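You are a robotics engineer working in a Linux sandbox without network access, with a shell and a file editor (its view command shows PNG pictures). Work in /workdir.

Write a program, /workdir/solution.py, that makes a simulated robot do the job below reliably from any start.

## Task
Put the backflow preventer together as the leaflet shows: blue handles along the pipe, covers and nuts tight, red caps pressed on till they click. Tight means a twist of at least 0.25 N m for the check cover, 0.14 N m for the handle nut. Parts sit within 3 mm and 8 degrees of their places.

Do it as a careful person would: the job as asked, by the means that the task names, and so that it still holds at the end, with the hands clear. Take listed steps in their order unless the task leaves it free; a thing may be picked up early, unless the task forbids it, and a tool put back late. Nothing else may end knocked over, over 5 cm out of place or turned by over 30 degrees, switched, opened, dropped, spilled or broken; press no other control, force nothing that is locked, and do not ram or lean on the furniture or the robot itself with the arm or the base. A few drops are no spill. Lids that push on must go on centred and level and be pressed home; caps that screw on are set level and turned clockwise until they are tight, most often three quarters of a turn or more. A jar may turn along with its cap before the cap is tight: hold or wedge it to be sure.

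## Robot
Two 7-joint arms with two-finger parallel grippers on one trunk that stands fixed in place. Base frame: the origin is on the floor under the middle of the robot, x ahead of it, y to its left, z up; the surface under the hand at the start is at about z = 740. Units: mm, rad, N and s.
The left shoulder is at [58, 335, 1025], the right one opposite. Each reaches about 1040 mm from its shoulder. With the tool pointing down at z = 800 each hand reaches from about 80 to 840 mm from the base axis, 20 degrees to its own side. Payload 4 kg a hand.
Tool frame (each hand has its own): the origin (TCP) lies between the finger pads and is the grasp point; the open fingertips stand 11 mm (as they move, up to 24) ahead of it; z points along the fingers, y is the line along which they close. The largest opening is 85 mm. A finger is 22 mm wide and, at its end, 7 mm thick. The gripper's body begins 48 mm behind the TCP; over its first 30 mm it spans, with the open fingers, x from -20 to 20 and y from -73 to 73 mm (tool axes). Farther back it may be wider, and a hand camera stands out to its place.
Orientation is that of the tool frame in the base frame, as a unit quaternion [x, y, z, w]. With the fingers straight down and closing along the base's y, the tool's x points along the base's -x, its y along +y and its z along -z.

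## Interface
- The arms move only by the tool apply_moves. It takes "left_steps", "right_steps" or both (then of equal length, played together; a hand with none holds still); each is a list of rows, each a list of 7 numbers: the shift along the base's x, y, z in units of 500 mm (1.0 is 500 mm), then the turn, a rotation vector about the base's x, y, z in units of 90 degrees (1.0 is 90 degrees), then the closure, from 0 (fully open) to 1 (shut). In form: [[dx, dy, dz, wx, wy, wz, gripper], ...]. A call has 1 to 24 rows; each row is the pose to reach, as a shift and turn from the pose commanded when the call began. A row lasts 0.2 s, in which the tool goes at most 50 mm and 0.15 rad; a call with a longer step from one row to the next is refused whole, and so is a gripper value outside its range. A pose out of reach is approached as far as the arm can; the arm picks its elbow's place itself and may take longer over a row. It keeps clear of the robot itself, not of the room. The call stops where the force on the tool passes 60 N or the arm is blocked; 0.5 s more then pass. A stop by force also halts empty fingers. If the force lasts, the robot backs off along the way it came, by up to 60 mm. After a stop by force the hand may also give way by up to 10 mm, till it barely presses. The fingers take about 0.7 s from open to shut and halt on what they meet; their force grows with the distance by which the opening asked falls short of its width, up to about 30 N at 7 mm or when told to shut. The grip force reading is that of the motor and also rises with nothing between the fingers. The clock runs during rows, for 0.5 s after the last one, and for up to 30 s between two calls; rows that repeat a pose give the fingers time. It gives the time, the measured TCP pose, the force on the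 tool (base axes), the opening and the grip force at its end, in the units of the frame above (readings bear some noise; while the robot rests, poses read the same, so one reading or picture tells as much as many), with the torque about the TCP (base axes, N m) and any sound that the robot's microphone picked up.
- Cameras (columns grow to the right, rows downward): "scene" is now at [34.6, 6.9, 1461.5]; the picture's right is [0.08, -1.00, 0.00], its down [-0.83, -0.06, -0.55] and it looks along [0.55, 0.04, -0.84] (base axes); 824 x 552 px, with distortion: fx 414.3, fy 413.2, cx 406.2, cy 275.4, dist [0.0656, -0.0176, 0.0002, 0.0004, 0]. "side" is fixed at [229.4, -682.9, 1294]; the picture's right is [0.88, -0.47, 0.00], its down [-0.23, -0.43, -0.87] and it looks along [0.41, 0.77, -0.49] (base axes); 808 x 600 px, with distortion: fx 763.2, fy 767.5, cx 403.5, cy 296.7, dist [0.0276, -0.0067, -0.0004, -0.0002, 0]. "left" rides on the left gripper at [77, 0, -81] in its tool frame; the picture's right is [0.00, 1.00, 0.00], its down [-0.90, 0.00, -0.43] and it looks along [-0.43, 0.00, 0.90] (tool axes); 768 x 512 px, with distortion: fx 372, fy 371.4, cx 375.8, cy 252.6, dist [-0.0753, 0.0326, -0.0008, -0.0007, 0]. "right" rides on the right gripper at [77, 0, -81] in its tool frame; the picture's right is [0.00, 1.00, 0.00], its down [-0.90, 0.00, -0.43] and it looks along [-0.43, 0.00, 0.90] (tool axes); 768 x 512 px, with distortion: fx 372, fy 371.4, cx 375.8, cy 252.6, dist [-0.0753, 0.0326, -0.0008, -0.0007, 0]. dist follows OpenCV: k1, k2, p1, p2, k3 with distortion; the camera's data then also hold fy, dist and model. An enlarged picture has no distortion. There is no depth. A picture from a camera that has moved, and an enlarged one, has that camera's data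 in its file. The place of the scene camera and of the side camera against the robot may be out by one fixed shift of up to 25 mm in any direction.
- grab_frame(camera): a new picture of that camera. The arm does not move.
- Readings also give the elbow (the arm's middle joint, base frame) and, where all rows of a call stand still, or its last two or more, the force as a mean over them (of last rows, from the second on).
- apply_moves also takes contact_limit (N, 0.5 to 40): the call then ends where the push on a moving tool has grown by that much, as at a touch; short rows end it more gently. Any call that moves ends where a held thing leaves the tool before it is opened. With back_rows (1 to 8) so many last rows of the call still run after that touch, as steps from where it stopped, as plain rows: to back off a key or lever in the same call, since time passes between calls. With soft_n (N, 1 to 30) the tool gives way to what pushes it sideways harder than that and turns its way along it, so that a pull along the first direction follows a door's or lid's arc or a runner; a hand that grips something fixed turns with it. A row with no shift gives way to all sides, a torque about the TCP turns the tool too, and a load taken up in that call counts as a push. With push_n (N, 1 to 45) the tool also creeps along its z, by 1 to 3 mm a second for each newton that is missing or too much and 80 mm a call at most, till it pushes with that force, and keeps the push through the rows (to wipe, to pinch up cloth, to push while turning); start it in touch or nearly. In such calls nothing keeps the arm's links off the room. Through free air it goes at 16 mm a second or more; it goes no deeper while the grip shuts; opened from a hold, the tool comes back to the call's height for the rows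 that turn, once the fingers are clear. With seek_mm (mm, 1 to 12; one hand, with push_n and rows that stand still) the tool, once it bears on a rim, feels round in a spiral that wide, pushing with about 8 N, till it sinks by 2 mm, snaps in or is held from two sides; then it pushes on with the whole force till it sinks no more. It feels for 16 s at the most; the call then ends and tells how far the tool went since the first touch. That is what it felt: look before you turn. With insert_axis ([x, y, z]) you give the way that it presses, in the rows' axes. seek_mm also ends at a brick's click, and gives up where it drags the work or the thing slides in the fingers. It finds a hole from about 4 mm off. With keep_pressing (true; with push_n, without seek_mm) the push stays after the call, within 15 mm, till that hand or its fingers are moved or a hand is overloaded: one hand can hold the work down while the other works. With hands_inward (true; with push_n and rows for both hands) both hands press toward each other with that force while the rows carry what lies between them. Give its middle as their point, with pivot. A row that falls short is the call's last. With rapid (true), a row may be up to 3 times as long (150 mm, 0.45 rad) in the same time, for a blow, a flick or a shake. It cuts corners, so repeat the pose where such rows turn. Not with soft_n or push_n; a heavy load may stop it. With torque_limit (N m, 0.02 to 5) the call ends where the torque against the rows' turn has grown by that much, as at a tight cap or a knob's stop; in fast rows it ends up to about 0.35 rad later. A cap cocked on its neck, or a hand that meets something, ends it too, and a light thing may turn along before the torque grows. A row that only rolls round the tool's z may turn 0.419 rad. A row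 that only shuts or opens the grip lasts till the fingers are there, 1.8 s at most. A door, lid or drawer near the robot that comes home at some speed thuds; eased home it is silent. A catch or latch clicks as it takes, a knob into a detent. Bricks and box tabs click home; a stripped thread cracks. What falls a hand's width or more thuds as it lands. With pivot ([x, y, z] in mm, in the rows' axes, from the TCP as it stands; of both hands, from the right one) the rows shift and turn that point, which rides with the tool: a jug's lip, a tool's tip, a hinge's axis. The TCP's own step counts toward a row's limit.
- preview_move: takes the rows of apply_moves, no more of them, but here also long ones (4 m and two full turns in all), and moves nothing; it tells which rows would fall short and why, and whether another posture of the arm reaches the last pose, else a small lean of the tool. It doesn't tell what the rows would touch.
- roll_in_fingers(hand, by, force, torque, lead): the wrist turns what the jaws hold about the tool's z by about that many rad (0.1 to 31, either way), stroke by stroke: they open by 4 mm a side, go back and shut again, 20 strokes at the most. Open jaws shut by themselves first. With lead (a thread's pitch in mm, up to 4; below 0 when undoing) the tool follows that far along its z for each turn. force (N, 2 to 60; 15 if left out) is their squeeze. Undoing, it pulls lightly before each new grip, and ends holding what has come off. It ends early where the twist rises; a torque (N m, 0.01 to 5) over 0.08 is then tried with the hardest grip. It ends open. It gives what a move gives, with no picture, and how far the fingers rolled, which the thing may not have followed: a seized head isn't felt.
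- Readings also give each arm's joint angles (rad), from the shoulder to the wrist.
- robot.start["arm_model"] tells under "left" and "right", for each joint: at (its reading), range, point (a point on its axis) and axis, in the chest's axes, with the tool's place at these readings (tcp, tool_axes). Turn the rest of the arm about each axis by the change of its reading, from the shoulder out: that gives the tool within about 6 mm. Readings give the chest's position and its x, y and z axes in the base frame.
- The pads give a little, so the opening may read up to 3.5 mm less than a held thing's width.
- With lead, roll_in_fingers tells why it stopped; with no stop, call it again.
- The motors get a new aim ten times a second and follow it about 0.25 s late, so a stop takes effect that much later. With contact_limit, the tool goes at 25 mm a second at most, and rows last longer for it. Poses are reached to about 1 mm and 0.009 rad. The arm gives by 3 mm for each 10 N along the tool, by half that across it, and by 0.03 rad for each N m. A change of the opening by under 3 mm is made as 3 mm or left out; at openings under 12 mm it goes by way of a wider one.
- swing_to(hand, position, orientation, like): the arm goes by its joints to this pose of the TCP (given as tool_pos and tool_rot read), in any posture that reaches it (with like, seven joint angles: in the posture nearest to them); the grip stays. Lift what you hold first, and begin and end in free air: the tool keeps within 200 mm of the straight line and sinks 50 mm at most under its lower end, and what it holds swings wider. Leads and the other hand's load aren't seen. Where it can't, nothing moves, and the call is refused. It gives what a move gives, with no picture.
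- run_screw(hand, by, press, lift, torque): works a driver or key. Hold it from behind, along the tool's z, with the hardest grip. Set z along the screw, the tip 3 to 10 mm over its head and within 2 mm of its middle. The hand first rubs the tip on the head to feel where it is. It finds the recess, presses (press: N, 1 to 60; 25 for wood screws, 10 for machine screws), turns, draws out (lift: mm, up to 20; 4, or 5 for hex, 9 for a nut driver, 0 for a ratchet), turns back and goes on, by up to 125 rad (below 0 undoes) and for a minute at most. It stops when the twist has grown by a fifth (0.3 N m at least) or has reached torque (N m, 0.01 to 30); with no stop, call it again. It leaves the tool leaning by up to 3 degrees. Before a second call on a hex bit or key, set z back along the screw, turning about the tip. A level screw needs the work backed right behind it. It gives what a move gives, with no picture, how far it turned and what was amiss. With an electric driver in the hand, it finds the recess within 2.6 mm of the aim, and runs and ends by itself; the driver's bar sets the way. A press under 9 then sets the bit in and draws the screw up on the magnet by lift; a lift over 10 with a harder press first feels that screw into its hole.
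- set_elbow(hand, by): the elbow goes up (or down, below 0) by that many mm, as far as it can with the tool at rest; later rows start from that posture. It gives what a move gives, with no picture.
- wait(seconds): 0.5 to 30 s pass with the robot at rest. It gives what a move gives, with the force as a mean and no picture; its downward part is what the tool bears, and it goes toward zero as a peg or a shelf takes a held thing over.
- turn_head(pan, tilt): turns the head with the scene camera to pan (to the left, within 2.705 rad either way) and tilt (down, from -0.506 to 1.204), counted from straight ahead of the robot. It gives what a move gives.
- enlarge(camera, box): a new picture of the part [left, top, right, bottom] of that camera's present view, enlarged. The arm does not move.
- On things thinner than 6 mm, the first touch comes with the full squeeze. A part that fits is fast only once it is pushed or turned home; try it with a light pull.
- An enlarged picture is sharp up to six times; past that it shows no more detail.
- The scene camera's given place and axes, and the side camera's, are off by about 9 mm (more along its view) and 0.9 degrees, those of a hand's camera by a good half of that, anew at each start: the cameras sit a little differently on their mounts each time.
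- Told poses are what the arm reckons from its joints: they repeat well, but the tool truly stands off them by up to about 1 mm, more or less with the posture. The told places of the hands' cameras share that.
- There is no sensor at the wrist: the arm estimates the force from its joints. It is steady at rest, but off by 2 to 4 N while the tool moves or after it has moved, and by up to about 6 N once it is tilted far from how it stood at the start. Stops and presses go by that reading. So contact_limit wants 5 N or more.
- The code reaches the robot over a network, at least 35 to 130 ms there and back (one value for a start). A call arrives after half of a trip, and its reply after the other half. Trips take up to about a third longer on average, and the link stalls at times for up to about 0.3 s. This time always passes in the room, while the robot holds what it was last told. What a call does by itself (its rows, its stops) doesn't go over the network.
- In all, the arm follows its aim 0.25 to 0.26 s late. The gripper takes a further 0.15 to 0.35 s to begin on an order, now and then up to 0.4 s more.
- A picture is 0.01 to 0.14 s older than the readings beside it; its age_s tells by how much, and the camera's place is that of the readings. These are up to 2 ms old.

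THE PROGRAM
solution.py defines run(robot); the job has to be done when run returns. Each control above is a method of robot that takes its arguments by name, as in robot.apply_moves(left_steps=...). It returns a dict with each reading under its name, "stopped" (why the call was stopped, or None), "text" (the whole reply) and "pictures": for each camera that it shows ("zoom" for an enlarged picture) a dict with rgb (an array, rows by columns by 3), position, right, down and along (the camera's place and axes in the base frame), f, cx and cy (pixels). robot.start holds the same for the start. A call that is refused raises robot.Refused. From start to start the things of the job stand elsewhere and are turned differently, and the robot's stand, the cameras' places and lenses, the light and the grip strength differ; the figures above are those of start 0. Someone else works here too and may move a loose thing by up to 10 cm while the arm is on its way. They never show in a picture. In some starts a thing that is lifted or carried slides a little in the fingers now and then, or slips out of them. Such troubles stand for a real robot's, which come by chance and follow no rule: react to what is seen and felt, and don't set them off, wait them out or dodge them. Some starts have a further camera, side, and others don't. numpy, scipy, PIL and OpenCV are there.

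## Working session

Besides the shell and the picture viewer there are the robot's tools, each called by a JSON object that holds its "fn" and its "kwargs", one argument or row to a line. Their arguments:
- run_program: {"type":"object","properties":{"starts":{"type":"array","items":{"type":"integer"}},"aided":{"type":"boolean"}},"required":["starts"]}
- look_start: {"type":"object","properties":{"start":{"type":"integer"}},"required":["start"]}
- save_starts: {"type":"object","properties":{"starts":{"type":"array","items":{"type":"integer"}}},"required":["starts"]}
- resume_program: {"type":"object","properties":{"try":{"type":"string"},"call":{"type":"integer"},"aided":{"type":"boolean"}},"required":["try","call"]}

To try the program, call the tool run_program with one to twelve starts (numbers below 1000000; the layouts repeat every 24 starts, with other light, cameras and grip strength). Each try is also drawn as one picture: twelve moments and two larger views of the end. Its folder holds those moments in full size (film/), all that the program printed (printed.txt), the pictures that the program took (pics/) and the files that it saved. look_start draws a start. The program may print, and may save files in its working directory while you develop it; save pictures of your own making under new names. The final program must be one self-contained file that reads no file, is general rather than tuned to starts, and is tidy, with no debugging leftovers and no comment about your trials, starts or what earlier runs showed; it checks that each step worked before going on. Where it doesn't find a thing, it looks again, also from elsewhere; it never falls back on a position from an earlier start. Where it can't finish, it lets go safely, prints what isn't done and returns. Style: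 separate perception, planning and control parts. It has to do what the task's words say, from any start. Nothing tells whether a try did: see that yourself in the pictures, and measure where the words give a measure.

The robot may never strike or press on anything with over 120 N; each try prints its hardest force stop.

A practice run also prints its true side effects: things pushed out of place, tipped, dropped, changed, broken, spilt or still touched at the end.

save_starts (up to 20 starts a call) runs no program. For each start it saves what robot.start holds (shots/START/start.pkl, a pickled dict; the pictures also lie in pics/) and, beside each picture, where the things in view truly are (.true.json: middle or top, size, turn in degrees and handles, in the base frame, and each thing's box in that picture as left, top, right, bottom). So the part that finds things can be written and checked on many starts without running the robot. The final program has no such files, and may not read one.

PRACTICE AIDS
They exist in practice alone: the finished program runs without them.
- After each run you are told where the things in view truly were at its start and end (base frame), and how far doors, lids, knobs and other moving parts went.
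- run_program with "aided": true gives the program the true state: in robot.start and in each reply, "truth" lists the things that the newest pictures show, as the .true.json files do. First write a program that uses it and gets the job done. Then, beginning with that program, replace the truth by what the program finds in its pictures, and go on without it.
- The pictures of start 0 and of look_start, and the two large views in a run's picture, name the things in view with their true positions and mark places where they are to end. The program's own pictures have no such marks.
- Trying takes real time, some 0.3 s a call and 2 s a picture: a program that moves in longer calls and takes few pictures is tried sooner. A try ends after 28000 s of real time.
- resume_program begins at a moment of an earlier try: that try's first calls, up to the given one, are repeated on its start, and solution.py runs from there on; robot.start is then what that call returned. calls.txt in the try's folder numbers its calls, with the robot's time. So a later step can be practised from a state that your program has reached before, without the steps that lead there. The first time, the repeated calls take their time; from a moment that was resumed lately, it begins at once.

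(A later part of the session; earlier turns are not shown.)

```bash
cd /workdir && cat src/42_plan.py
```

```text
# ======================================================================================
# Planning: routes, viewpoints, grips, and where to set a part down
# ======================================================================================

def box_points(low, high, step):
    """Points on the faces of a box."""
    points = np.array(list(itertools.product(*(np.linspace(a, b, int(np.ceil((b - a) / step)) + 1)
                                               for a, b in zip(low, high)))))
    return points[((points == low) | (points == high)).any(1)]


@lru_cache(None)
def finger_points(opening):
    gap, tip = opening / 2, fingertip(opening)
    finger = np.vstack([box_points((-11, gap, tip - 14), (11, gap + 7.5, tip), 4),
                        box_points((-11, gap, tip - 44), (11, gap + 15, tip - 14), 8),
                        box_points((-18, gap, -48), (18, min(gap + 38, 73), tip - 44), 12)])
    return np.vstack([finger, finger * (1, -1, 1)])


HAND_POINTS = np.vstack([box_points(low, high, 16) for low, high in (
    ((-20, -73, -78), (20, 73, -48)), ((-40, -45, -160), (45, 45, -78)), ((45, -22, -120), (105, 22, -68)),
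    ((-45, -47, -190), (78, 47, -158)), ((-45, -45, -340), (45, 45, -190)))])


class Terrain:
    """A map of heights, which tells how far points stay above it."""

    def __init__(self, heights, solids=()):
        self.heights = heights.copy()
        for shape, where in solids:
            stamp(self.heights, shape, where)
        self.widened = lru_cache(None)(lambda by: cv2.dilate(self.heights, disc(by)))

    def gap(self, where, points, aside=0):
        points = apply(where, points)
        return float((points[:, 2] - self.widened(aside)[cells(points)]).min())


class Scene:
    """What is known of the table: the ground, the body, the parts on it, and the loose ones."""

    def __init__(self):
        self.ground, self.body = None, None
        self.fitted = {}            # (kind, place): the part's pose in the body's frame
        self.loose, self.dismissed, self.pegs = [], [], []

    def assembly(self, without=None):
        return [(BODY, self.body)] + [(key[0].shape, self.body @ where)
                                      for key, where in self.fitted.items() if key != without]

    def terrain(self, without=None):
        if self.ground is None:
            return Terrain(np.full(MAP_SHAPE, TALL - 30, np.float32))
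        pegs = [peg for peg in self.pegs if without is None or length((peg[1][:3, 3] - without.middle)[:2]) > 20]
        loose = [part.solid for part in self.loose if part is not without]
        return Terrain(self.ground.heights, self.assembly() + pegs + loose)

    def free_places(self, kind):
        return [place for place in kind.places if (kind, place) not in self.fitted]

    def parts(self, kind):
        return [part for part in self.loose if part.kind is kind]


def route(reach, terrain, points, start, goal, twist):
    """Poses from start to goal, like a string pulled taut over what these points of the tool would touch."""
    way = [start, *map(reach.pulled_in, between(start, goal, 17, 0.06, reach.laps(start, goal, twist))[:-1]), goal]
    for _ in range(2):
        heights = np.array([min(p[2, 3] + max(25 - terrain.gap(p, points, 12), 0), TALL + 70) for p in way])
        for _ in range(len(way) ** 2):
            heights[1:-1] = np.maximum(heights[1:-1], (heights[:-2] + heights[2:]) / 2)
        way = [reach.pulled_in(shifted(p, (z - p[2, 3]) * UP)) if z > p[2, 3] + 1 else p for p, z in zip(way, heights)]
    way = way[:-1:2] + way[-1:]
    return way[way[0] is start:] + ([] if way[-1] is goal else [way[-1], goal])


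def viewpoint(target, azimuth, elevation, distance):
    """The tool's pose from which the camera sees the target a little above the middle of its picture."""
    rot = turn(azimuth * UP) @ turn((np.pi / 2 - CAMERA_PITCH - elevation) * Y) @ DOWN
    return pose(target - rot @ apply(CAMERA_MOUNT, distance * unit(np.array([0, -0.1, 1]))), rot)


def viewpoints(reach, terrain, target, count, twist, used=()):
    """So many poses to look at the target from, unlike each other and unlike the views used so far."""
    options = []
    for azimuth, elevation, distance in itertools.product(range(0, 360, 20), (40, 52, 64.5, 77), (190, 250, 320)):
        tool = viewpoint(target, np.radians(azimuth), np.radians(elevation), distance)
        strain = reach.strain(tool)
        if strain < np.inf and terrain.gap(tool, np.vstack([HAND_POINTS, finger_points(60)]), 12) > 20:
            sight = apply(tool, CAMERA_MOUNT[:3, 3]) - target
            hidden = terrain.gap(pose(target), np.outer(np.linspace(0.2, 1, 25), sight)) < 0
            options.append((strain / 6 + distance / 80 + ((elevation - 60) / 25) ** 2 + 3 * hidden
                            + 0.15 * abs(reach.twist(tool) - twist), unit(sight), tool))
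    sights, chosen = [unit(view.eye - target) for view in used], []
    for _ in range(count if options else 0):
        _, sight, tool = min(options, key=lambda option: option[0] + sum(
            4 * np.exp(-(angle_between(option[1], other) / 0.5) ** 2) for other in sights))
        sights.append(sight)
        chosen.append(tool)
    chosen.sort(key=reach.twist)
    return chosen[::-1] if chosen and 2 * twist > reach.twist(chosen[0]) + reach.twist(chosen[-1]) else chosen


def survey_poses(side, round_number):
    """Poses high over one side of the table. Each round looks from other places."""
    shift = np.array([(0, 0), (-25, 70), (20, -60)][round_number % 3])
    rows = (230, 500) if side == "left" else (-30, -310)
    stops = [(420, 5), (560, 20), (720, 28)]
    return [pose((*(shift + (x, y)).clip((410, -400), (720, 520)), 1010), tool_rot(np.pi, -np.radians(lean) * Y))
            for y, order in zip(rows, (1, -1)) for x, lean in stops[::order]]


def parking_pose(side):
    return pose((400, 470 if side == "left" else -450, 1000), tool_rot(np.pi))


# ---- Bringing the body within reach

def reach_margin(reaches, body):
    """How well the body's places can be reached from above: each by some hand, and each pair by one hand each."""
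    spare = {place: [reach.spare(pose(apply(body, (*place, 150)), DOWN)) for reach in reaches]
             for place in COCKS + CHAMBERS + STEMS}
    shared = min(max(min(spare[a][0], spare[b][1]), min(spare[a][1], spare[b][0])) for a, b in (CHAMBERS, STEMS))
    return 3 * min(min(map(max, spare.values())), 25) + min(shared, 25)


def plan_slide(reaches, scene):
    """The shift of the body over bare table that best brings it within reach."""
    footprint = np.zeros(MAP_SHAPE, np.float32)
    stamp(footprint, block((-174, -74, 0), (174, 74, 1)), scene.body)
    free = np.uint8(closed(scene.ground.bare | (footprint > 0), 2))
    room = cv2.distanceTransform(free, cv2.DIST_L2, 5) * CELL
    rim = apply(scene.body, box_points((-160, -60, 0), (160, 60, 1), 8))
    best = (reach_margin(reaches, scene.body) + 35, np.zeros(3))
    for shift in itertools.product(range(-280, 41, 10), range(-200, 201, 10), [0.0]):
        shift = np.array(shift)
        gaps = room[cells(rim + np.linspace(0, 1, 20)[:, None, None] * shift)].min(1)
        if gaps.min() >= min(gaps[0], 10) - 1:
            score = reach_margin(reaches, shifted(scene.body, shift)) + min(gaps[-1], 30) / 2 - 0.15 * length(shift)
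            best = max(best, (score, shift), key=lambda pair: pair[0])
    return best[1]


def slide_grip(reach, body, shift):
    """The cost and the tool's pose for dragging the body with a finger in each chamber."""
    middle, options = apply(body, (0, 0, 83)), []
    for lean, side in itertools.product((0, 0.1, 0.2), (1, -1)):
        tool = pose(middle, tool_rot(heading(body[:3, 0]) + side * np.pi / 2,
                                     lean * level(reach.azimuth(middle) - np.pi / 2)))
        options.append((reach.strain(tool, tool @ pose(-42 * UP), shifted(tool, shift)) + 80 * lean, tool))
    return min(options, key=lambda option: option[0])


# ---- Taking a part to its place

def assign(reaches, scene, kind, baffled):
    """Which loose part of this kind to take next, with which arm, and to which place.

    baffled lists the arms that have found no way to take a part, each with where that part was."""
    def effort(part, place, reach):
        at_part = reach.spare(pose(part.middle + 70 * UP, DOWN))
        at_place = reach.spare(pose(apply(scene.body, (*place, kind.entry + 56)), DOWN))
        return (max(20 - at_part, 0) * (0.3 if at_part > -130 else 3) + 0.3 * max(25 - at_place, 0)
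                + 60 * (at_place < 0) + 0.01 * length(part.middle - reach.shoulder)
                + sum(150 for arm, point in baffled if arm is reach and length(point - part.middle) < 15))

    def best_arm(part, place):
        return min((effort(part, place, reach), arm) for arm, reach in enumerate(reaches))

    parts = scene.parts(kind)
    pairs = min((list(zip(parts, places)) for places in itertools.permutations(scene.free_places(kind))),
                key=lambda pairs: sum(best_arm(*pair)[0] for pair in pairs))
    part, place = min(pairs, key=lambda pair: best_arm(*pair))
    return part, best_arm(part, place)[1], place


@dataclass(eq=False)
class Grip:
    """A way to take a part. Grips of one family differ only by a turn about the part's axis."""
    part: Part
    hold: Hold
    tool: np.ndarray                # in the part's frame
    opening: float
    family: tuple
    cost: float

    @property
    def pose(self):
        return self.part.pose @ self.tool

    @property
    def approach(self):
        """The pose from which the fingers come straight down on the part."""
        nearest = apply(inverse(self.tool), self.part.kind.shape.vertices)[:, 2].min()
        ahead = 18 if self.hold is WALL_PINCH else fingertip(self.opening) - nearest + 8
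        return self.pose @ pose(-ahead * UP)


def aspects(part):
    """The part's equivalent poses that are worth planning with; a round one gets a level y axis."""
    both = [part, part.flipped()] if part.kind.two_way else [part]
    for aspect in both:
        if len(both) == 1 or aspect.tilt < np.radians(110):
            spin = 0 if part.kind.spin or aspect.tilt < 0.01 else heading(aspect.pose[2, :3])
            yield Part(part.kind, aspect.pose @ pose(rot=turn(spin * UP)), part.match)


def on_peg(part):
    return part.kind in (GASKET, NUT) and part.foot > BOARD + 4


def pad_grips(part):
    """Grips with the part between the pads."""
    for hold in part.kind.holds:
        tip = fingertip(hold.width)
        pad = np.array(list(itertools.product((-11, 11), [0], (tip, tip - 38))))
        for line, pitch in itertools.product(hold.lines, range(-180, 180, 10)):
            rot = tool_rot(np.radians(line - 90)) @ turn(np.radians(pitch) * Y)
            if (part.pose[:3, :3] @ rot)[2, 2] < -np.cos(np.radians(47)):
                for (rank, height), depth in itertools.product(enumerate(hold.heights), (7, 5, 3.5, 2)):
                    tool = pose(height * UP + (depth - tip) * rot[:, 2], rot)
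                    if apply(tool, pad)[:, 2].min() > hold.floor:
                        yield Grip(part, hold, tool, hold.width + 10, (id(hold), pitch, height, depth),
                                   3 * rank + 0.8 * (7 - depth) + 0.02 * abs(pitch))


def wall_grips(part):
    """Grips that pinch a ring's wall from within and without, with the hand leaning outward."""
    roll = np.radians(36)
    for out in map(level, np.radians(np.arange(0, 360, 15))):
        rot = tool_rot(heading(out) + np.pi / 2, roll * np.cross(UP, out))
        across = out * np.cos(roll) - UP * np.sin(roll)
        tip = 13.7 * out + 0.9 * UP + WALL_PINCH.width / 2 * across
        for side in (0, np.pi):
            yield Grip(part, WALL_PINCH, pose(tip - fingertip(WALL_PINCH.width) * rot[:, 2], rot @ turn(side * UP)),
                       15, (side,), 0.0)


def rated_grips(reach, terrain, part, tried):
    """The grips that the arm can take, the best first. Those like one that has failed count for less."""
    grips = []
    for aspect in aspects(part):
        for grip in wall_grips(aspect) if part.kind is GASKET and on_peg(part) else pad_grips(aspect):
            tool, fingers = grip.pose, finger_points(grip.opening)
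            gap = min(terrain.gap(tool, fingers), terrain.gap(tool, finger_points(grip.hold.width)))
            if gap > -6 and terrain.gap(tool, HAND_POINTS, 6) > 4:
                grip.cost += (reach.strain(tool, grip.approach, shifted(tool, 25 * UP))
                              + 20 * angle_between(tool[:3, 2], -UP) ** 2 + 15 * max(1.15 - gap, 0)
                              + sum(3 * (terrain.gap(tool, fingers, aside) < min(gap, 0) - 2) for aside in (4, 10))
                              + sum(20 * (abs(old[:3, 1] @ tool[:3, 1]) > 0.9 and old[:3, 2] @ tool[:3, 2] > 0.95)
                                    for old in tried if length(old[:3, 3] - tool[:3, 3]) < 40))
                grips.append(grip)
    return sorted((grip for grip in grips if grip.cost < np.inf), key=lambda grip: grip.cost)


@dataclass
class Setting:
    """Where a held part is to be brought, and how far above that it has to be let go."""
    cost: float = np.inf
    target: np.ndarray = None
    drop: float = 0.0
    place: tuple = None             # the place on the body, or None for a spot on the table


def best_setting(reach, terrain, hold, held, targets, slack, rises):
    """The best of these poses to bring a part to, that is held at this pose in the tool's frame."""
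    best, grip = Setting(), inverse(held)
    fingers = np.vstack([finger_points(hold.width), finger_points(hold.width + 8)])
    if hold is WALL_PINCH:
        fingers = fingers[np.hypot(*apply(grip, fingers)[:, :2].T) > 21]
    for target in targets:
        tool = target @ grip
        drop = max(0.8 - terrain.gap(tool, fingers), 4 - terrain.gap(tool, HAND_POINTS, 6), 0)
        if drop <= slack + 0.3:
            cost = (reach.strain(tool, *(shifted(tool, by * UP) for by in rises)) + 1.2 * drop
                    + 20 * angle_between(tool[:3, 2], -UP) ** 2)
            if cost < best.cost:
                best = Setting(cost, target, drop)
    return best


def fitting(reach, terrain, body, kind, place, hold, held):
    """How to fit a held part to its place."""
    if angle_between(held[:3, 2], -UP) > hold.pitch:
        return Setting()
    spins = (0, 180) if kind is HANDLE else range(0, 360, 15)
    targets = [body @ pose((*place, kind.rest), turn(np.radians(spin) * UP)) for spin in spins]
    setting = best_setting(reach, terrain, hold, held, targets, kind.slack, [kind.entry + 6 - kind.rest])
    setting.place = place
    return setting


def free_spots(reaches, scene, terrain, near):
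    """Spots of bare table with room round them, which both arms reach if may be, each with its cost."""
    free = np.uint8(closed(scene.ground.bare, 2)) & (terrain.heights <= TABLE)
    room, spots = cv2.distanceTransform(free, cv2.DIST_L2, 5) * CELL, []
    for row, column in np.argwhere(room[::20, ::20] > 35) * 20:
        point = cell_points(row, column, TABLE)
        spare = [reach.spare(pose(point + 90 * UP, DOWN)) for reach in reaches]
        spots.append((0.2 * max(30 - min(spare), 0) + max(30 - max(spare), 0) + 0.2 * max(80 - room[row, column], 0)
                      + 0.01 * length(point - near), point))
    return sorted(spots, key=lambda spot: spot[0])


def laying_down(reach, terrain, spots, kind, hold, held, tilt):
    """How to set a held part on the table with this tilt, so that it can be taken anew."""
    best, line = Setting(), unit(held[1, :3] * (1, 1, 0))
    for rot in [turn(side * tilt * line) for side in ((1, -1) if tilt else (1,))]:
        if (rot @ held[:3, :3].T)[2, 2] > -np.cos(np.radians(76)):
            continue
        lift = -(kind.shape.vertices @ rot[2]).min()
        for cost, point in spots[:12]:
            if cost < best.cost:
                targets = [pose(point + lift * UP, turn(np.radians(yaw) * UP) @ rot) for yaw in range(0, 360, 30)]
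                setting = best_setting(reach, terrain, hold, held, targets, 4, [25])
                setting.cost += cost
                best = min(best, setting, key=lambda option: option.cost)
    return best


def plan_transfer(reaches, arm, scene, part, place, tried):
    """The best grip on a part and what to do with it: fit it if may be, else stand it or lay it on the table."""
    reach, terrain = reaches[arm], scene.terrain(without=part)
    grips, spots = rated_grips(reach, terrain, part, tried), free_spots(reaches, scene, terrain, part.middle)
    ways = [(0, lambda grip: fitting(reach, terrain, scene.body, part.kind, place, grip.hold, inverse(grip.tool)))]
    for extra, tilt in ((50, 0), (120, np.pi / 2)):
        ways.append((extra, lambda grip, tilt=tilt: laying_down(reach, terrain, spots, part.kind, grip.hold,
                                                                inverse(grip.tool), tilt)))
    best = (np.inf, None, None)
    for extra, way in ways:
        settings = {}
        for grip in itertools.takewhile(lambda grip: grip.cost + extra < best[0], grips):
            if grip.family not in settings:
                settings[grip.family] = way(grip)
            if grip.cost + extra + settings[grip.family].cost < best[0]:
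                best = (grip.cost + extra + settings[grip.family].cost, grip, way)
    return best[1], best[2] and best[2](best[1])
```

```bash
cd /workdir && cat src/60_hand.py src/62_look.py
```

```text
# ======================================================================================
# Control: one hand
# ======================================================================================

class Setback(Exception):
    """A step did not go as planned; it may be tried again."""


class Missing(Setback):
    """A thing is not where it was thought to be."""


class Unreachable(Setback):
    """The arm has run into its limits."""


def setback_for(stop):
    """The setback that goes with the robot's reason for stopping."""
    return (Unreachable if "out of reach" in stop else Missing if "held thing left" in stop else Setback)(stop)


class Link:
    """The robot's controls, with its latest readings and the sounds that it has heard."""

    def __init__(self, robot):
        self.robot, self.readings, self.sounds = robot, robot.start, []

    def call(self, control, **arguments):
        try:
            reply = getattr(self.robot, control)(**arguments)
        except self.robot.Refused as refusal:
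            raise Setback(f"{control} was refused: {refusal}") from refusal
        if "left_tool_pos" in reply:
            self.readings = reply
        self.sounds += [line for line in reply["text"].splitlines() if line.startswith("heard")]
        trace(self, control, arguments, reply)  #DEV
        return reply


class Hand:
    """Moves one arm and its gripper, and keeps track of the pose last commanded and of what it holds."""

    def __init__(self, link, side):
        self.link, self.side = link, side
        start = link.robot.start
        self.reach = Reach(start["arm_model"][side], np.array(start["chest position"]))
        self.posture = self.reading("joint angles")
        self.aim, self.asked = self.pose, min(self.opening, 85.0)
        self.mount, self.lens = CAMERA_MOUNT, start["pictures"][side]
        self.tint = table_tint(self.lens["rgb"])
        self.load, self.hold = None, None       # the part held, with its pose in the tool's frame, and how
        self.taken = None                       # that part as it was taken, or as it last slid to

    def reading(self, name):
        return np.array(self.link.readings[f"{self.side}_{name}"], float)

    @property
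    def pose(self):
        return pose(self.reading("tool_pos"), Rotation.from_quat(self.reading("tool_rot")).as_matrix())

    @property
    def opening(self):
        return float(self.reading("opening"))

    @property
    def twist(self):
        return self.reach.roll_sign * self.reading("joint angles")[6]

    @property
    def tangled(self):
        """Whether the forearm has rolled over or the wrist bends far backward, which leaves little room to move."""
        roll, bend = self.reading("joint angles")[4:6]
        return abs(roll) > 1.8 or bend < -0.9

    @property
    def pinching(self):
        """Whether something keeps the fingers from closing as far as they were asked to."""
        return self.opening > self.asked + 1.0

    @property
    def points(self):
        """Points on the hand and its load, in the tool's frame."""
        load = [apply(self.load.pose, self.load.kind.shape.vertices)] if self.load else []
        return np.vstack([HAND_POINTS, finger_points(round(self.opening)), finger_points(round(self.asked)), *load])

    def play(self, poses, **options):
        """Runs through the poses, in as few calls as may be. Tells why it stopped short, if it did."""
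        while poses:
            rows = [np.r_[(p[:3, 3] - self.aim[:3, 3]) / 500,
                          rotvec_of(p[:3, :3] @ self.aim[:3, :3].T) / (np.pi / 2), 1 - self.asked / 85]
                    for p in poses[:24]]
            count = next((k + 1 for k, row in enumerate(rows) if length(row[3:6]) > 1.7), len(rows))
            reply = self.link.call("apply_moves", **options,
                                   **{f"{self.side}_steps": [row.tolist() for row in rows[:count]]})
            why = reply["stopped"] or ("a pose was out of reach" if "out of reach" in reply["text"] else None)
            if why and "held thing left" in why and self.pinching:
                self.aim = self.pose
                count = 1 + int(np.argmin([apart(p, self.aim) for p in poses[:count]]))
                poses = self.line(*poses[count:count + 1]) + poses[count + 1:]
            elif why or "push_n" in options:
                self.aim = self.pose
                return why
            else:
                self.aim, poses = poses[count - 1], poses[count:]
        return None

    def line(self, *goals, step=42.0):
        """The rows' poses for going through the goals in straight lines."""
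        return [p for start, goal in zip((self.aim, *goals), goals) for p in between(start, goal, step, 0.13)]

    def move(self, *goals, step=42.0):
        """Moves through the goals and comes to rest at the last."""
        why = self.play(self.line(*goals, step=step) + [goals[-1]] * 2)
        if not why and length(self.pose[:3, 3] - self.aim[:3, 3]) > 1.2:
            self.aim = self.pose
            why = self.play(self.line(goals[-1], step=10) + [goals[-1]] * 2)
        if why:
            raise setback_for(why)
        self.aim = nudged(self.aim, 0.3 * np.r_[self.pose[:3, 3] - self.aim[:3, 3],
                                                rotvec_of(self.pose[:3, :3] @ self.aim[:3, :3].T)])

    def adjust(self, goal):
        """A short move that brings the measured pose, not the commanded one, to the goal."""
        self.move(goal @ inverse(self.pose) @ self.aim, step=8)

    def feel(self, by, limit=6.0, step=2.0):
        """Moves by this shift till something is touched. Gives the distance left."""
        count, goal = int(np.clip(np.ceil(length(by) / step), 1, 22)), self.pose[:3, 3] + by
        why = self.play([shifted(self.aim, by * min(k / count, 1)) for k in range(1, count + 2)], contact_limit=limit)
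        if why and "out of reach" in why:
            raise Unreachable(why)
        return max(float((goal - self.pose[:3, 3]) @ unit(by)), 0.0) if why else 0.0

    def push(self, force, **options):
        """Presses straight down for a moment."""
        self.play([self.aim] * 6, push_n=force, insert_axis=[0, 0, -1], **options)

    def grip(self, opening):
        self.asked = float(np.clip(opening, 0, 85))
        self.play([self.aim] * 2)

    def use(self, control, **arguments):
        """Calls one of the robot's own routines for this hand, and gives its report."""
        reply = self.link.call(control, hand=self.side, **arguments)
        self.aim = self.pose
        return reply["text"]

    def picture(self, box=None):
        """A view through the hand's camera: the whole of it, or this box of pixels enlarged."""
        if box is None:
            picture = self.link.call("grab_frame", camera=self.side)["pictures"][self.side]
        else:
            picture = self.link.call("enlarge", camera=self.side, box=[int(v) for v in box])["pictures"]["zoom"]
        keep(self, picture, box)  #DEV
        return View(picture, self.pose, self.mount, self.tint, self.opening)

    def close_up(self, point, span):
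        """An enlarged view, span mm high, round this point."""
        local = apply(inverse(self.pose @ self.mount), point)
        size = np.array(np.shape(self.lens["rgb"])[1::-1])
        half = size / size[1] * np.clip(round(span * self.lens["f"] / local[2] / 4) * 2, size[1] // 12, size[1] // 2)
        middle = np.clip(np.round(local[:2] / local[2] * self.lens["f"] + (self.lens["cx"], self.lens["cy"])),
                         half, size - half)
        return self.picture([*(middle - half), *(middle + half)])


# ======================================================================================
# Control: getting about and looking
# ======================================================================================

class Lookout:
    """Moves the hands over the table, one at a time, and keeps the scene up to date from their cameras."""

    def __init__(self, robot):
        self.link, self.scene, self.surveys = Link(robot), Scene(), 0
        self.hands = [Hand(self.link, side) for side in ("left", "right")]
        self.reaches = [hand.reach for hand in self.hands]

    def go(self, hand, goal):
        """Moves the hand over all that is in its way; if the arm gets tangled, once more from its first posture."""
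        def follow_route():
            hand.move(*route(hand.reach, self.scene.terrain(), hand.points, hand.aim, goal, hand.twist))

        with contextlib.suppress(Unreachable):
            follow_route()
            if not hand.tangled:
                return
        with contextlib.suppress(Setback):
            self.unwind(hand)
        try:
            follow_route()
        except Unreachable:
            hand.reach.missed.append(goal)
            raise

    def park(self, hand):
        rest = parking_pose(hand.side)
        if length(hand.aim[:3, 3] - rest[:3, 3]) > 20:
            self.go(hand, rest)

    def unwind(self, hand):
        """Brings an arm that has run into its limits back to its parking pose and its first posture."""
        rest = parking_pose(hand.side)
        hand.play(hand.line(shifted(hand.aim, max(960 - hand.aim[2, 3], 0) * UP)))
        hand.use("swing_to", position=rest[:3, 3].tolist(), like=[*hand.posture[:6], 0.0],
                 orientation=Rotation.from_matrix(rest[:3, :3]).as_quat().tolist())

    def travel(self, hand, goal):
        self.park(self.hands[hand is self.hands[0]])
        self.go(hand, goal)

    def survey(self):
        """Looks over the whole table, finds the body and maps the ground. Gives the views."""
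        TAG[0] = "survey"  #DEV
        scene, views, first = self.scene, [], self.scene.ground is None
        for hand in self.hands:
            if not hand.load:
                hand.asked = 0.0
            for stop in survey_poses(hand.side, self.surveys):
                self.travel(hand, stop)
                views.append(hand.picture())
        self.surveys += 1
        shape = sum((kind.shape.at(where[:3, 3], where[:3, :3]) for (kind, _), where in scene.fitted.items()), BODY)
        fit = find_body(Survey(views), shape, MOUNT_DOUBT if any(hand.mount is CAMERA_MOUNT for hand in self.hands) else None)
        say("survey body", fit.pose[:3, 3], np.degrees(heading(fit.pose[:3, 0])), fit.match)  #DEV
        if fit.match < 0.4:
            raise Missing("the body was not found")
        scene.body = fit.pose
        scene.ground = map_ground(Survey(views, scene.assembly()), scene.body)
        return views

    def take_stock(self, lost=None):
        """Finds the parts that are still to be fitted. Those of the lost kind are sought on the plate too."""
        scene, views = self.scene, self.survey()
        wanted = {kind: len(scene.free_places(kind)) for kind in LEAFLET}
        scene.loose = find_parts(Survey(views, scene.assembly()), scene.ground, wanted, scene.dismissed,
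                                 strays(lost, views, scene.assembly()) if lost else [])
        say("stock", *["%s%s t%.0f r%.2f;" % (p.kind.name, p.middle.round(), np.degrees(p.tilt), p.rating) for p in scene.loose])  #DEV
        note(ground=(scene.ground.heights.astype(np.int16), scene.ground.bare), body=scene.body, loose=[(p.kind.name, p.pose) for p in scene.loose])  #DEV

    def look_round(self, hand, target, count, span, used=(), wide=False):
        """Close-ups of a point from so many sides, each after a wide view if that is asked for."""
        views = []
        for stop in viewpoints(hand.reach, self.scene.terrain(), target, count, hand.twist, used):
            self.travel(hand, stop)
            if wide:
                views.append(hand.picture())
            views.append(hand.close_up(target, span))
        if not views:
            raise Setback("there is no place to look from")
        return views

    def calibrate(self, hand, count):
        """Learns how the hand's camera sits on its mount, by looking at the body from all round."""
        TAG[0] = "calibrate"  #DEV
        scene = self.scene
        views = self.look_round(hand, apply(scene.body, (0, 0, 60)), count, 130, wide=True)
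        fit, mount = fit_mount(views, scene.body, scene.assembly()[1:])
        say("calibrate", hand.side, fit.pose[:3, 3], np.degrees(rotvec_of(fit.pose[:3, :3])), "match %.2f" % fit.match, (inverse(CAMERA_MOUNT) @ mount)[:3, 3], np.degrees(rotvec_of((inverse(CAMERA_MOUNT) @ mount)[:3, :3])))  #DEV
        if fit.match < 0.35:
            raise Missing("the body is not where it was")
        scene.body, hand.mount = fit.pose, mount

    def inspect(self, hand, kind, near, hiders):
        """The part that close-ups show near a point, and those close-ups."""
        views = []
        for count in (2, 1):
            views += self.look_round(hand, near, count, 2 * kind.radius + 50, views)
            part = find_near(kind, views, near, hiders)
            say("inspect", kind.name, part.middle, "moved", part.middle - near, "foot %.1f tilt %.1f match %.2f out %.2f" % (part.foot, np.degrees(part.tilt), part.match, standing_out(part, views)))  #DEV
            note(what="inspect", kind=kind.name, pose=part.pose, views=len(views))  #DEV
            if part.match > 0.5 and part.tilt < 0.02:
                break
        return part, views

    def check_load(self, hand):
        """Measures how the part sits in the hand, and gives the picture."""
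        if not hand.pinching:
            raise Missing(f"the {hand.load.kind.name} is not in the hand")
        view = hand.close_up(apply(hand.pose, hand.load.middle), 90)
        if hand.hold.squeeze < 10:
            steady, slid = (fit_load(hand.taken, hand.hold, view, play) for play in (1, 4))
            say("load", hand.load.kind.name, *["shift %s turn %s match %.2f" % (f.pose[:3, 3] - hand.taken.pose[:3, 3], np.degrees(rotvec_of(f.pose[:3, :3] @ hand.taken.pose[:3, :3].T)).round(1), f.match) for f in (steady, slid)[:1 + (slid.match > steady.match + 0.03)]])  #DEV
            if slid.match > steady.match + 0.06 or length(steady.middle - hand.taken.middle) > 2.5:
                hand.taken = slid if slid.match > 0.3 else hand.taken
                steady = fit_load(hand.taken, hand.hold, view)
            note(what="load", kind=hand.load.kind.name, pose=hand.pose @ steady.pose)  #DEV
            if steady.match > 0.25:
                hand.load = steady
        return view

    def check_body(self, hand, views=()):
        """Measures where the body stands, from a new wide view and any others from the same place."""
        scene = self.scene
        hiders = scene.assembly()[1:] + ([(hand.load.kind.shape, hand.pose @ hand.load.pose)] if hand.load else [])
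        fit = refit_body(scene.body, [hand.picture(), *views], hiders)
        say("body", fit.pose[:3, 3] - scene.body[:3, 3], np.degrees(rotvec_of(fit.pose[:3, :3] @ scene.body[:3, :3].T)), "z %.2f match %.2f" % (fit.pose[2, 3], fit.match))  #DEV
        note(what="body", kind="body", pose=fit.pose)  #DEV
        if fit.match < 0.38:
            raise Missing("the body is not where it was")
        scene.body = pose(fit.pose[:3, 3], turn(heading(fit.pose[:3, 0]) * UP))

    def check_place(self, hand, kind, place):
        """The part as it is seen at its place: from where the hand is, and if in doubt from elsewhere too."""
        scene = self.scene
        hiders, where = scene.assembly(without=(kind, place)), scene.body @ pose((*place, kind.home))
        middle = apply(where, kind.middle)
        if length(hand.pose[:3, 3] - middle) < 110:
            part = fit_at_place(kind, where, [hand.close_up(middle, 2 * kind.radius + 40)], hiders)
            report(part, scene.body, place)  #DEV
            if sits_home(part, scene.body, place) and part.match > 0.45 and kind is not GASKET:
                return part
        found, views = self.inspect(hand, kind, middle + 3 * UP, hiders)
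        part = fit_at_place(kind, where, views, hiders)
        report(part, scene.body, place), report(found, scene.body, place)  #DEV
        return found if found.match > part.match + 0.05 else part
```

```bash
cd /workdir && cat src/64_handle.py src/66_job.py
```

```text
# ======================================================================================
# Control: handling the body and the parts
# ======================================================================================

class Fitter(Lookout):
    """Takes parts and fits them, by sight and by feel."""

    def __init__(self, robot):
        super().__init__(robot)
        self.tried = []             # the tool's poses in grips that have failed

    def slide_body(self, hand, shift):
        """Drags the body over the table, with a finger in each of its chambers."""
        TAG[0] = "slide"  #DEV
        tool = slide_grip(hand.reach, self.scene.body, shift)[1]
        hand.asked = 72.0
        self.travel(hand, tool @ pose(-42 * UP))
        self.check_body(hand)
        tool = slide_grip(hand.reach, self.scene.body, shift)[1]
        if hand.feel(tool[:3, 3] - hand.pose[:3, 3], 8, 4) > 8:
            raise Setback("the fingers did not enter the chambers")
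        hand.grip(0)
        held, way = inverse(hand.pose) @ self.scene.body, unit(shift)
        if hand.opening > 45:
            hand.play(hand.line(shifted(hand.aim, 5 * UP), shifted(hand.aim, 5 * UP + shift + 14 * way), step=2.5))
            hand.play([shifted(hand.aim, -16 * way - 5 * UP)] * 3)
            body = hand.pose @ held
            self.scene.body = pose((*body[:2, 3], TABLE), turn(heading(body[:3, 0]) * UP))
        hand.grip(72)
        hand.move(hand.aim @ pose(-45 * UP))

    def pick(self, hand, part, grip, views):
        """Takes the part, after a last look at it from just above."""
        hand.asked = grip.opening
        self.tried.append(grip.pose)
        self.travel(hand, grip.approach)
        view = hand.close_up(part.middle, 2 * part.kind.radius + 40)
        here = refit(grip.part, [view], shift=0.7)
        grip.part = refit(grip.part, [*views, view])
        say("last look match %.2f all %.2f" % (here.match, grip.part.match), grip.part.middle - part.middle)  #DEV
        note(what="last", kind=part.kind.name, pose=grip.part.pose)  #DEV
        if here.match < min(0.5 * part.match, 0.3) or apart(grip.pose, self.tried[-1]) > 30:
            raise Setback(f"the {part.kind.name} has moved")
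        if grip.hold is WALL_PINCH:
            hand.adjust(shifted(grip.approach, 3 * UP))
            hand.feel(grip.pose[:3, 3] + 3 * UP - hand.pose[:3, 3], step=4)
            hand.feel(-6 * UP, 5, 0.7)
        else:
            hand.adjust(grip.approach)
            if hand.feel(grip.pose[:3, 3] - hand.pose[:3, 3], step=3) > 2.5:
                raise Setback(f"the fingers met something beside the {part.kind.name}")
        hand.grip(grip.hold.width - grip.hold.squeeze)
        if not hand.pinching or hand.opening > grip.hold.width + 3:
            raise Setback(f"the fingers did not close on the {part.kind.name} as planned")
        off = (inverse(hand.pose) @ grip.pose)[:3, 3] * (1, grip.hold is WALL_PINCH, 1)
        if hand.feel(25 * UP, 15, 3) > 5 and hand.pinching:
            raise Setback(f"the {part.kind.name} is stuck")
        hand.load = hand.taken = Part(part.kind, pose(off) @ inverse(grip.tool))
        hand.hold = grip.hold
        self.scene.loose.remove(part)
        self.check_load(hand)
        self.tried.pop()
        if on_peg(part):
            self.scene.pegs.append((rod(part.kind.radius - 2, -10, 4), pose(part.middle)))

    def lower(self, hand, by):
        """Lowers the load by so much, or till it touches. Gives the distance left."""
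        left = hand.feel(-by * UP)
        if not hand.pinching:
            raise Missing(f"the {hand.load.kind.name} has slipped from the hand")
        return left

    def release(self, hand):
        """Opens the fingers and draws back. Gives the part as it was let go."""
        part = Part(hand.load.kind, hand.pose @ hand.load.pose)
        hand.grip(hand.hold.width + 8)
        hand.load = None
        hand.move(hand.aim @ pose(-30 * UP), step=8)
        return part

    def lay_down(self, hand, setting=None):
        """Sets the load on the table; with no plan, on the best spot that there is for it."""
        scene, load = self.scene, hand.load
        TAG[0] = "lay " + load.kind.name  #DEV
        if setting is None:
            terrain = scene.terrain()
            spots = free_spots(self.reaches, scene, terrain, hand.pose[:3, 3])
            settings = (laying_down(hand.reach, terrain, spots, load.kind, hand.hold, load.pose, tilt)
                        for tilt in (0, np.pi / 2))
            setting = next((setting for setting in settings if setting.target is not None), None)
        if setting is None:
            raise Setback(f"there is no spot for the {load.kind.name}")
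        self.travel(hand, shifted(setting.target, (setting.drop + 15) * UP) @ inverse(load.pose))
        self.lower(hand, 15.5)
        scene.loose.append(self.release(hand))

    def line_up(self, hand, target, height):
        """Brings the load right over its place at this height; target is its pose there in the body's frame."""
        for _ in range(3):
            self.check_body(hand, [self.check_load(hand)])
            part, tool = shifted(self.scene.body @ target, (height - target[2, 3]) * UP), hand.pose
            askew = angle_between(hand.load.pose[:3, 2], -UP)
            if askew > hand.hold.pitch + 0.03:
                raise Setback(f"the {hand.load.kind.name} has turned in the fingers")
            goal = part @ inverse(hand.load.pose)
            if hand.load.kind.tight:
                goal = pose(part[:3, 3] - hand.aim[:3, :3] @ hand.load.pose[:3, 3], hand.aim[:3, :3])
            say("correct", goal[:3, 3] - tool[:3, 3], np.degrees(rotvec_of(goal[:3, :3] @ tool[:3, :3].T)))  #DEV
            hand.adjust(goal)
            if length((goal - tool)[:3, 3]) < 2:
                return

    def insert(self, hand, setting):
        """Carries the load to its place and lowers it as far as it goes by a light push."""
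        scene, kind = self.scene, hand.load.kind
        target, hover = inverse(scene.body) @ setting.target, kind.entry + 6

        def over(height):
            return shifted(scene.body @ target, (height - kind.rest) * UP) @ inverse(hand.load.pose)

        def short():
            return (hand.pose @ hand.load.pose)[2, 3] - scene.body[2, 3] - kind.rest - setting.drop

        self.travel(hand, hand.reach.pulled_in(over(max(hover, 118))))
        self.check_body(hand)
        for attempt in range(4):
            hand.move(over(hover), step=15)
            self.line_up(hand, target, hover)
            self.lower(hand, short() + (1.5 if setting.drop == 0 else 0))
            say("lowered short %.2f" % short(), (inverse(scene.body) @ hand.pose @ hand.load.pose)[:2, 3] - setting.place)  #DEV
            if short() > kind.snag and hand.load.tilt > 2.7 and kind not in (SPRING, GASKET):
                if attempt < 2:
                    self.wiggle(hand)
                else:
                    hand.push(9, seek_mm=2.5)
                say("eased short %.2f" % short())  #DEV
            if short() < kind.snag:
                return
        raise Setback(f"the {kind.name} does not go in")

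    def wiggle(self, hand):
        """Turns the load to and fro under a light push, so that it slips past an edge or finds its square."""
        pivot = hand.pose[:3, :3] @ hand.load.pose[:3, 3]
        turns = [0.04, 0.08, 0.12, 0.08, 0.04, 0, -0.04, -0.08, -0.12, -0.08, -0.04, 0, 0, 0]
        hand.play([pose(hand.aim[:3, 3], turn(by * UP) @ hand.aim[:3, :3]) for by in turns],
                  push_n=6, insert_axis=[0, 0, -1], pivot=pivot.tolist())

    def stand_over(self, hand, place, height, opening, lines):
        """Brings the empty hand upright over a place, its fingertips at this height, closing along one of the lines."""
        scene, terrain = self.scene, self.scene.terrain()
        tools = [scene.body @ pose((*place, height + fingertip(opening)), tool_rot(line - np.pi / 2)) for line in lines]
        tool = min(tools, key=lambda tool: min(hand.reach.strain(tool), 1e3) + 3 * abs(hand.reach.twist(tool) - hand.twist))
        local = inverse(scene.body) @ tool
        hand.asked = opening
        self.travel(hand, tool)
        self.check_body(hand)
        hand.adjust(scene.body @ local)

    def click_cap(self, hand, place):
        """Presses a cap with the closed fingertips, ever harder till it clicks. Tells whether it is on."""
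        self.stand_over(hand, place, CAP.rest + 28, 0, np.radians(np.arange(0, 360, 15)))
        touched = hand.feel(-19 * UP, 5) > 0
        for force in (20, 32, 45) if touched else ():
            hand.push(force)
            say("cap top %.2f" % (hand.pose[2, 3] - fingertip(0) - self.scene.body[2, 3]), self.link.sounds)  #DEV
            if any("snap" in sound or "click" in sound for sound in self.link.sounds):
                break
        self.withdraw(hand)
        return touched

    def withdraw(self, hand):
        """Lifts the empty hand, and opens it for a look at the work."""
        hand.move(shifted(hand.aim, 35 * UP), step=10)
        hand.grip(60)

    def straddle(self, hand, part, place, height):
        """Puts the open fingers on either side of a threaded part whose underside is at this height."""
        hold, body = part.kind.holds[0], self.scene.body
        tips = hold.floor + 1 + max(height - (4 if part.kind is NUT else 0), part.kind.home)
        upright = tool_rot(yaw_and_lean(hand.aim[:3, :3])[0])
        hand.adjust(pose(apply(body, (*place, tips + fingertip(hold.width))), upright))

    def regrip(self, hand, part, place):
        """Brings the open fingers round a threaded part, in line with its flats."""
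        kind, local = part.kind, inverse(self.scene.body) @ part.pose
        self.stand_over(hand, place, local[2, 3] + 2 * kind.middle[2] + 8, kind.holds[0].width + 12,
                        heading(local[:3, 0]) + np.radians(FLATS))
        self.straddle(hand, part, place, local[2, 3])

    def screw_down(self, hand, part, place):
        """Turns the part between the fingers clockwise, following it down. Tells whether it got tight."""
        kind, text = part.kind, ""
        height, hand.load = (inverse(self.scene.body) @ part.pose)[2, 3], None
        while height > kind.home - 6 and "torque asked" not in text and "on nothing" not in text:
            if text:
                self.straddle(hand, part, place, height)
            torque = kind.tight * (1.8 if height > kind.home - 2.5 else 1.4)
            text = hand.use("roll_in_fingers", by=7.5, force=25, torque=torque, lead=kind.lead)
            hand.asked = max(hand.opening, kind.holds[0].width + 8)
            rolled = sum(map(float, re.findall(r"fingers rolled: ([\d.]+)", text)))
            height -= max(rolled, 2) * kind.lead / (2 * np.pi)
            say("rolled %.1f height %.1f tips %.2f" % (rolled, height, hand.pose[2, 3] - fingertip(kind.holds[0].width) - self.scene.body[2, 3]))  #DEV
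        self.withdraw(hand)
        return "torque asked" in text

    def unscrew(self, hand, part, place):
        """Backs off a part that has jammed on its thread."""
        kind = part.kind
        depth = max(kind.rest - (inverse(self.scene.body) @ part.pose)[2, 3], 0)
        self.regrip(hand, part, place)
        hand.use("roll_in_fingers", by=-min(3 + 2 * np.pi * depth / kind.lead, 30), force=40, lead=-kind.lead)
        hand.grip(kind.holds[0].width + 10)
        self.withdraw(hand)

    def work_gasket(self, hand, place, ring):
        """Centres a ring that hangs on its seat between the fingers, and presses it down round the seat."""
        local = inverse(self.scene.body) @ ring.pose
        line = heading(local[:3, 3] - (*place, 0) + 20 * local[:3, 2] * -np.sign(local[2, 2]))
        for way in (line, line + np.pi / 2):
            self.stand_over(hand, place, 102, 60, [way, way + np.pi])
            hand.feel((84.5 - 102 + fingertip(45) - fingertip(60)) * UP, 5, 3)
            hand.grip(45)
            hand.grip(52)
            hand.move(self.scene.body @ pose((*place, 101 + fingertip(38.5)), self.scene.body[:3, :3].T @ hand.aim[:3, :3]), step=8)
            hand.grip(38.5)
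            say("pressed gasket left %.2f" % hand.feel((86.5 - 101) * UP, 9))  #DEV
            hand.close_up(apply(self.scene.body, (*place, 88)), 85)  #DEV
            self.withdraw(hand)


# ======================================================================================
# Control: the job
# ======================================================================================

class Job(Fitter):
    """Goes through the leaflet's steps in order, and checks each part before it takes the next."""

    def __init__(self, robot):
        super().__init__(robot)
        self.stale = True           # whether the scene has to be surveyed anew
        self.doubt = None           # the hand, kind and place of a part that may or may not have got there
        self.baffled = []           # the arms that found no way to take a part, each with where that part was

    def get_ready(self, kind):
        """Finds the body, draws it within reach, calibrates the cameras on it, and finds the parts."""
        scene = self.scene
        if any(hand.mount is CAMERA_MOUNT for hand in self.hands):
            self.survey()
        else:
            self.take_stock(lost=kind)
        chambers_open = len(scene.free_places(POPPET)) == len(CHAMBERS)
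        shift = plan_slide(self.reaches, scene) if chambers_open else np.zeros(3)
        say("slide", shift)  #DEV
        if shift.any():
            hand = min(self.hands, key=lambda hand: slide_grip(hand.reach, scene.body, shift)[0])
            self.calibrate(hand, 3)
            self.slide_body(hand, shift)
        if shift.any() or not scene.loose:
            for hand in sorted(self.hands, key=lambda hand: hand.aim[2, 3]):
                self.calibrate(hand, 5)
            self.take_stock()
        self.stale = False

    def secure(self, hand, kind, place, fast=False):
        """Looks at a place, and presses or turns the part there till it is home. Tells whether one is seen."""
        scene, fast = self.scene, fast or not (kind is CAP or kind.tight)
        scene.fitted[kind, place] = pose((*place, kind.home))
        try:
            for attempt in range(6):
                part = self.check_place(hand, kind, place)
                home = fast and sits_home(part, scene.body, place)
                if home or attempt == 5 or not convincing(part) or not is_started(part, scene.body, place):
                    break
                if kind is GASKET:
                    self.work_gasket(hand, place, part)
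                elif kind is CAP:
                    fast = self.click_cap(hand, place)
                elif fast:
                    fast = self.unscrew(hand, part, place)
                else:
                    self.regrip(hand, part, place)
                    fast = self.screw_down(hand, part, place)
        finally:
            del scene.fitted[kind, place]
        if home:
            scene.fitted[kind, place] = inverse(scene.body) @ part.pose if kind.tight else pose((*place, kind.home))
        elif convincing(part):
            print(f"A {kind.name} does not sit right and has to be taken again.")
            scene.loose.insert(0, part)
        self.doubt = None
        return convincing(part)

    def advance(self, kind):
        """Takes one part of this kind to its place, or to a spot from which that can be done."""
        scene = self.scene
        if not scene.parts(kind):
            raise Missing(f"no {kind.name} was found")
        seen, arm, place = assign(self.reaches, scene, kind, self.baffled)
        hand = self.hands[arm]
        TAG[0] = kind.name; say("=====", kind.name, hand.side, place, seen.middle.round(), self.link.readings["time"], "real %.0f" % (time.time() - T0))  #DEV
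        hand.asked = 40.0
        part, views = self.inspect(hand, kind, seen.middle, scene.assembly())
        scene.loose.remove(seen)
        if not convincing(part):
            scene.dismissed.append(seen)
            raise Missing(f"the {kind.name} is not where it was seen")
        scene.loose.append(part)
        grip, setting = plan_transfer(self.reaches, arm, scene, part, place, self.tried)
        if grip is None:
            self.baffled.append((hand.reach, part.middle))
            raise Setback(f"there is no way to take the {kind.name}")
        say("plan", grip.family[1:], "w", grip.hold.width, "cost %.1f lean %.0f" % (grip.cost, np.degrees(angle_between(grip.pose[:3, 2], -UP))), "->", setting.place or setting.target[:3, 3], "cost %.1f drop %.1f lean %.0f" % (setting.cost, setting.drop, np.degrees(angle_between((setting.target @ grip.tool)[:3, 2], -UP))))  #DEV
        self.pick(hand, part, grip, views)
        if not setting.place:
            return self.lay_down(hand, setting)
        self.doubt = hand, kind, place
        self.link.sounds.clear()
        self.insert(hand, setting)
        if kind.tight:
            hand.push(6)
            tight = self.screw_down(hand, Part(kind, scene.body @ pose((*place, kind.rest))), place)
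        else:
            self.release(hand)
            hand.grip(60)
        if not self.secure(hand, kind, place, kind.tight and tight):
            self.doubt = hand, kind, place
            raise Missing(f"the {kind.name} is not seen at its place")

    def recover(self):
        """Leaves both hands empty and clear of everything."""
        for hand in self.hands:
            try:
                if hand.load and hand.pinching:
                    self.lay_down(hand)
                elif hand.aim[2, 3] < TALL - 60:
                    self.stale |= bool(hand.load)
                    hand.load = None
                    hand.grip(hand.opening + 8)
                    hand.move(hand.reach.pulled_in(hand.aim @ pose(-30 * UP)), step=8)
            except Setback as setback:
                print(f"While clearing the {hand.side} hand: {setback}")
                self.stale = True
                if not hand.load:
                    with contextlib.suppress(Setback):
                        self.unwind(hand)
            if not hand.pinching:
                hand.load = None

    def do_step(self, kind):
        """Fits all parts of one kind. Tells whether that was done."""
        for _ in range(len(kind.places) + 14):
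            if not self.scene.free_places(kind):
                break
            try:
                if any(hand.load for hand in self.hands):
                    self.recover()
                if self.stale:
                    self.get_ready(kind)
                if self.doubt:
                    self.secure(*self.doubt)
                else:
                    self.advance(kind)
            except Setback as setback:
                print(f"Setback at the {kind.name}s: {setback}")
                say("SETBACK", kind.name, type(setback).__name__, setback)  #DEV
                self.stale |= isinstance(setback, Missing)
                self.recover()
        return not self.scene.free_places(kind)

    def run(self):
        for kind in LEAFLET:
            if kind.name in SKIP: continue  #DEV
            if not self.do_step(kind):
                if GO_ON: self.doubt = None; continue  #DEV
                break
        with contextlib.suppress(Setback):
            self.recover()
            for hand in self.hands:
                self.park(hand)
        left = [f"{len(self.scene.free_places(kind))} {kind.name}(s)" for kind in LEAFLET if self.scene.free_places(kind)]
        print("Not fitted: " + ", ".join(left) if left else "The backflow preventer is put together.")


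def run(robot):
    Job(robot).run()
```

```bash
cd /workdir && ls runs | tail -30; cat brief.sh; for r in runs/023_* runs/024_* runs/026_*; do echo "## $r"; grep -a "SETBACK" $r/say.txt | cut -c1-110 | uniq -c | head -12; done
```

```text
022_start24
022_start25
022_start26
022_start27
022_start28
022_start29
022_start30
022_start31
022_start32
022_start33
022_start34
022_start35
023_start25
023_start26
023_start29
024_start28
024_start31
024_start33
024_start39
024_start42
024_start46
025_start31
026_start48
026_start52
026_start55
026_start56
026_start62
026_start64
026_start66
026_start67
#!/bin/bash
# one line a part
grep "=====\|lowered\|eased\|rolled [0-9]\|at place\|SETBACK\|pressed\|cap top\|^plan\|Traceback\|Error" runs/$1/say.txt | grep -v "^  \." | sed 's/=====/\n=/; s/lowered short/ls/; s/at place [a-z]*/@/; s/match//; s/ yaw [-0-9]*//; s/^plan (0, [^)]*) w [0-9.]* cost [0-9.]* lean 0 -> ([^)]*) cost [0-9.]* drop 0.0 lean 0//; s/rolled/r/; s/height/h/; s/  */ /g' | tr '\n' ' ' | sed 's/ = /\n/g' | cut -c1-${2:-400}; echo
## runs/023_start25
      1 SETBACK seat Setback the seat has moved
      1 SETBACK seat Missing the seat is not where it was seen
      1 SETBACK handle Setback the handle does not go in
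      1 SETBACK nut Setback the nut does not sit right
      1 SETBACK nut Missing the nut is not in the hand
      1 SETBACK nut Setback the nut does not sit right
      1 SETBACK nut Missing the nut is not in the hand
      6 SETBACK nut Missing the nut is not where it was seen
## runs/023_start26
      1 SETBACK cap Setback the cap has moved
      1 SETBACK cap Missing the cap is not where it was seen
## runs/023_start29
      1 SETBACK handle Setback the handle does not go in
## runs/024_start28
     15 SETBACK cap Setback there is no way to take the cap
      1 SETBACK spring Setback the spring does not go in
     15 SETBACK spring Setback a pose was out of reach
     16 SETBACK gasket Setback a pose was out of reach
     16 SETBACK cover Setback a pose was out of reach
     15 SETBACK handle Setback a pose was out of reach
      1 SETBACK nut Setback stopped in row 15 (right hand): the held thing left the tool; the commanded pose is now th
     14 SETBACK nut Setback a pose was out of reach
## runs/024_start31
     15 SETBACK cap Setback a pose was out of reach
     15 SETBACK seat Setback a pose was out of reach
     15 SETBACK poppet Setback a pose was out of reach
     15 SETBACK spring Setback a pose was out of reach
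     16 SETBACK gasket Setback a pose was out of reach
     15 SETBACK cover Setback a pose was out of reach
     14 SETBACK handle Setback a pose was out of reach
     15 SETBACK nut Setback a pose was out of reach
## runs/024_start33
## runs/024_start39
      1 SETBACK nut Missing the body is not where it was
      2 SETBACK nut Missing the nut is not where it was seen
## runs/024_start42
      1 SETBACK cap Setback the cap has moved
      1 SETBACK cap Missing the cap is not where it was seen
      1 SETBACK gasket Missing the gasket is not in the hand
     15 SETBACK gasket Setback there is no way to take the gasket
## runs/024_start46
      1 SETBACK cap Setback the cap has moved
      1 SETBACK cap Missing the cap is not where it was seen
      1 SETBACK spring Setback the fingers did not close on the spring as planned
      1 SETBACK spring Setback the spring does not go in
      1 SETBACK spring Missing the spring is not where it was seen
## runs/026_start48
      1 SETBACK cap Setback the fingers met something beside the cap
## runs/026_start52
      1 SETBACK spring Setback stopped in row 10 (left hand): the force on the tool passed its limit at 71 N (the read
      1 SETBACK spring Unreachable a pose was out of reach
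      1 SETBACK spring Setback the fingers met something beside the spring
      1 SETBACK spring Unreachable a pose was out of reach
      4 SETBACK spring Setback the fingers met something beside the spring
      1 SETBACK spring Unreachable a pose was out of reach
      3 SETBACK spring Setback the fingers met something beside the spring
      1 SETBACK spring Unreachable a pose was out of reach
      2 SETBACK spring Setback the fingers met something beside the spring
      1 SETBACK spring Unreachable a pose was out of reach
      1 SETBACK gasket Missing the gasket has slipped from the hand
      8 SETBACK cover Setback the cover does not go in
## runs/026_start55
      1 SETBACK cap Unreachable a pose was out of reach
      1 SETBACK cap Missing the cap is not where it was seen
      7 SETBACK nut Setback there is no way to take the nut
      8 SETBACK nut Setback there is no place to look from
## runs/026_start56
## runs/026_start62
      1 SETBACK poppet Setback the fingers did not close on the poppet as planned
      1 SETBACK poppet Missing the poppet is not where it was seen
      1 SETBACK spring Unreachable a pose was out of reach
      2 SETBACK spring Setback stopped in row 11 (left hand): the arm was blocked (hand on something outside); the com
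      1 SETBACK spring Unreachable a pose was out of reach
      1 SETBACK spring Setback stopped in row 9 (left hand): the force on the tool passed its limit at 62 N (the readi
      2 SETBACK spring Unreachable a pose was out of reach
      1 SETBACK spring Setback stopped in row 11 (left hand): the force on the tool passed its limit at 73 N (the read
      2 SETBACK spring Unreachable a pose was out of reach
      1 SETBACK spring Setback stopped in row 11 (left hand): the force on the tool passed its limit at 69 N (the read
      1 SETBACK spring Setback stopped in row 8 (left hand): the arm was blocked (hand on something outside); the comm
      1 SETBACK spring Setback stopped in row 11 (left hand): the force on the tool passed its limit at 66 N (the read
## runs/026_start64
      1 SETBACK poppet Missing the poppet is not in the hand
      1 SETBACK poppet Setback the poppet does not go in
      1 SETBACK spring Setback stopped in row 5 (left hand): the arm was blocked; the commanded pose is now the measur
      1 SETBACK spring Setback stopped in row 3 (left hand): the arm was blocked; the commanded pose is now the measur
      1 SETBACK spring Unreachable a pose was out of reach
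      1 SETBACK spring Setback stopped in row 4 (left hand): the arm was blocked; the commanded pose is now the measur
      2 SETBACK spring Unreachable a pose was out of reach
      3 SETBACK spring Setback the fingers met something beside the spring
      1 SETBACK spring Setback stopped in row 4 (left hand): the arm was blocked; the commanded pose is now the measur
      4 SETBACK spring Unreachable a pose was out of reach
## runs/026_start66
      1 SETBACK gasket Missing stopped in row 4 (left hand): the held thing left the tool; the commanded pose is now t
      1 SETBACK nut Missing the nut is not where it was seen
## runs/026_start67
```

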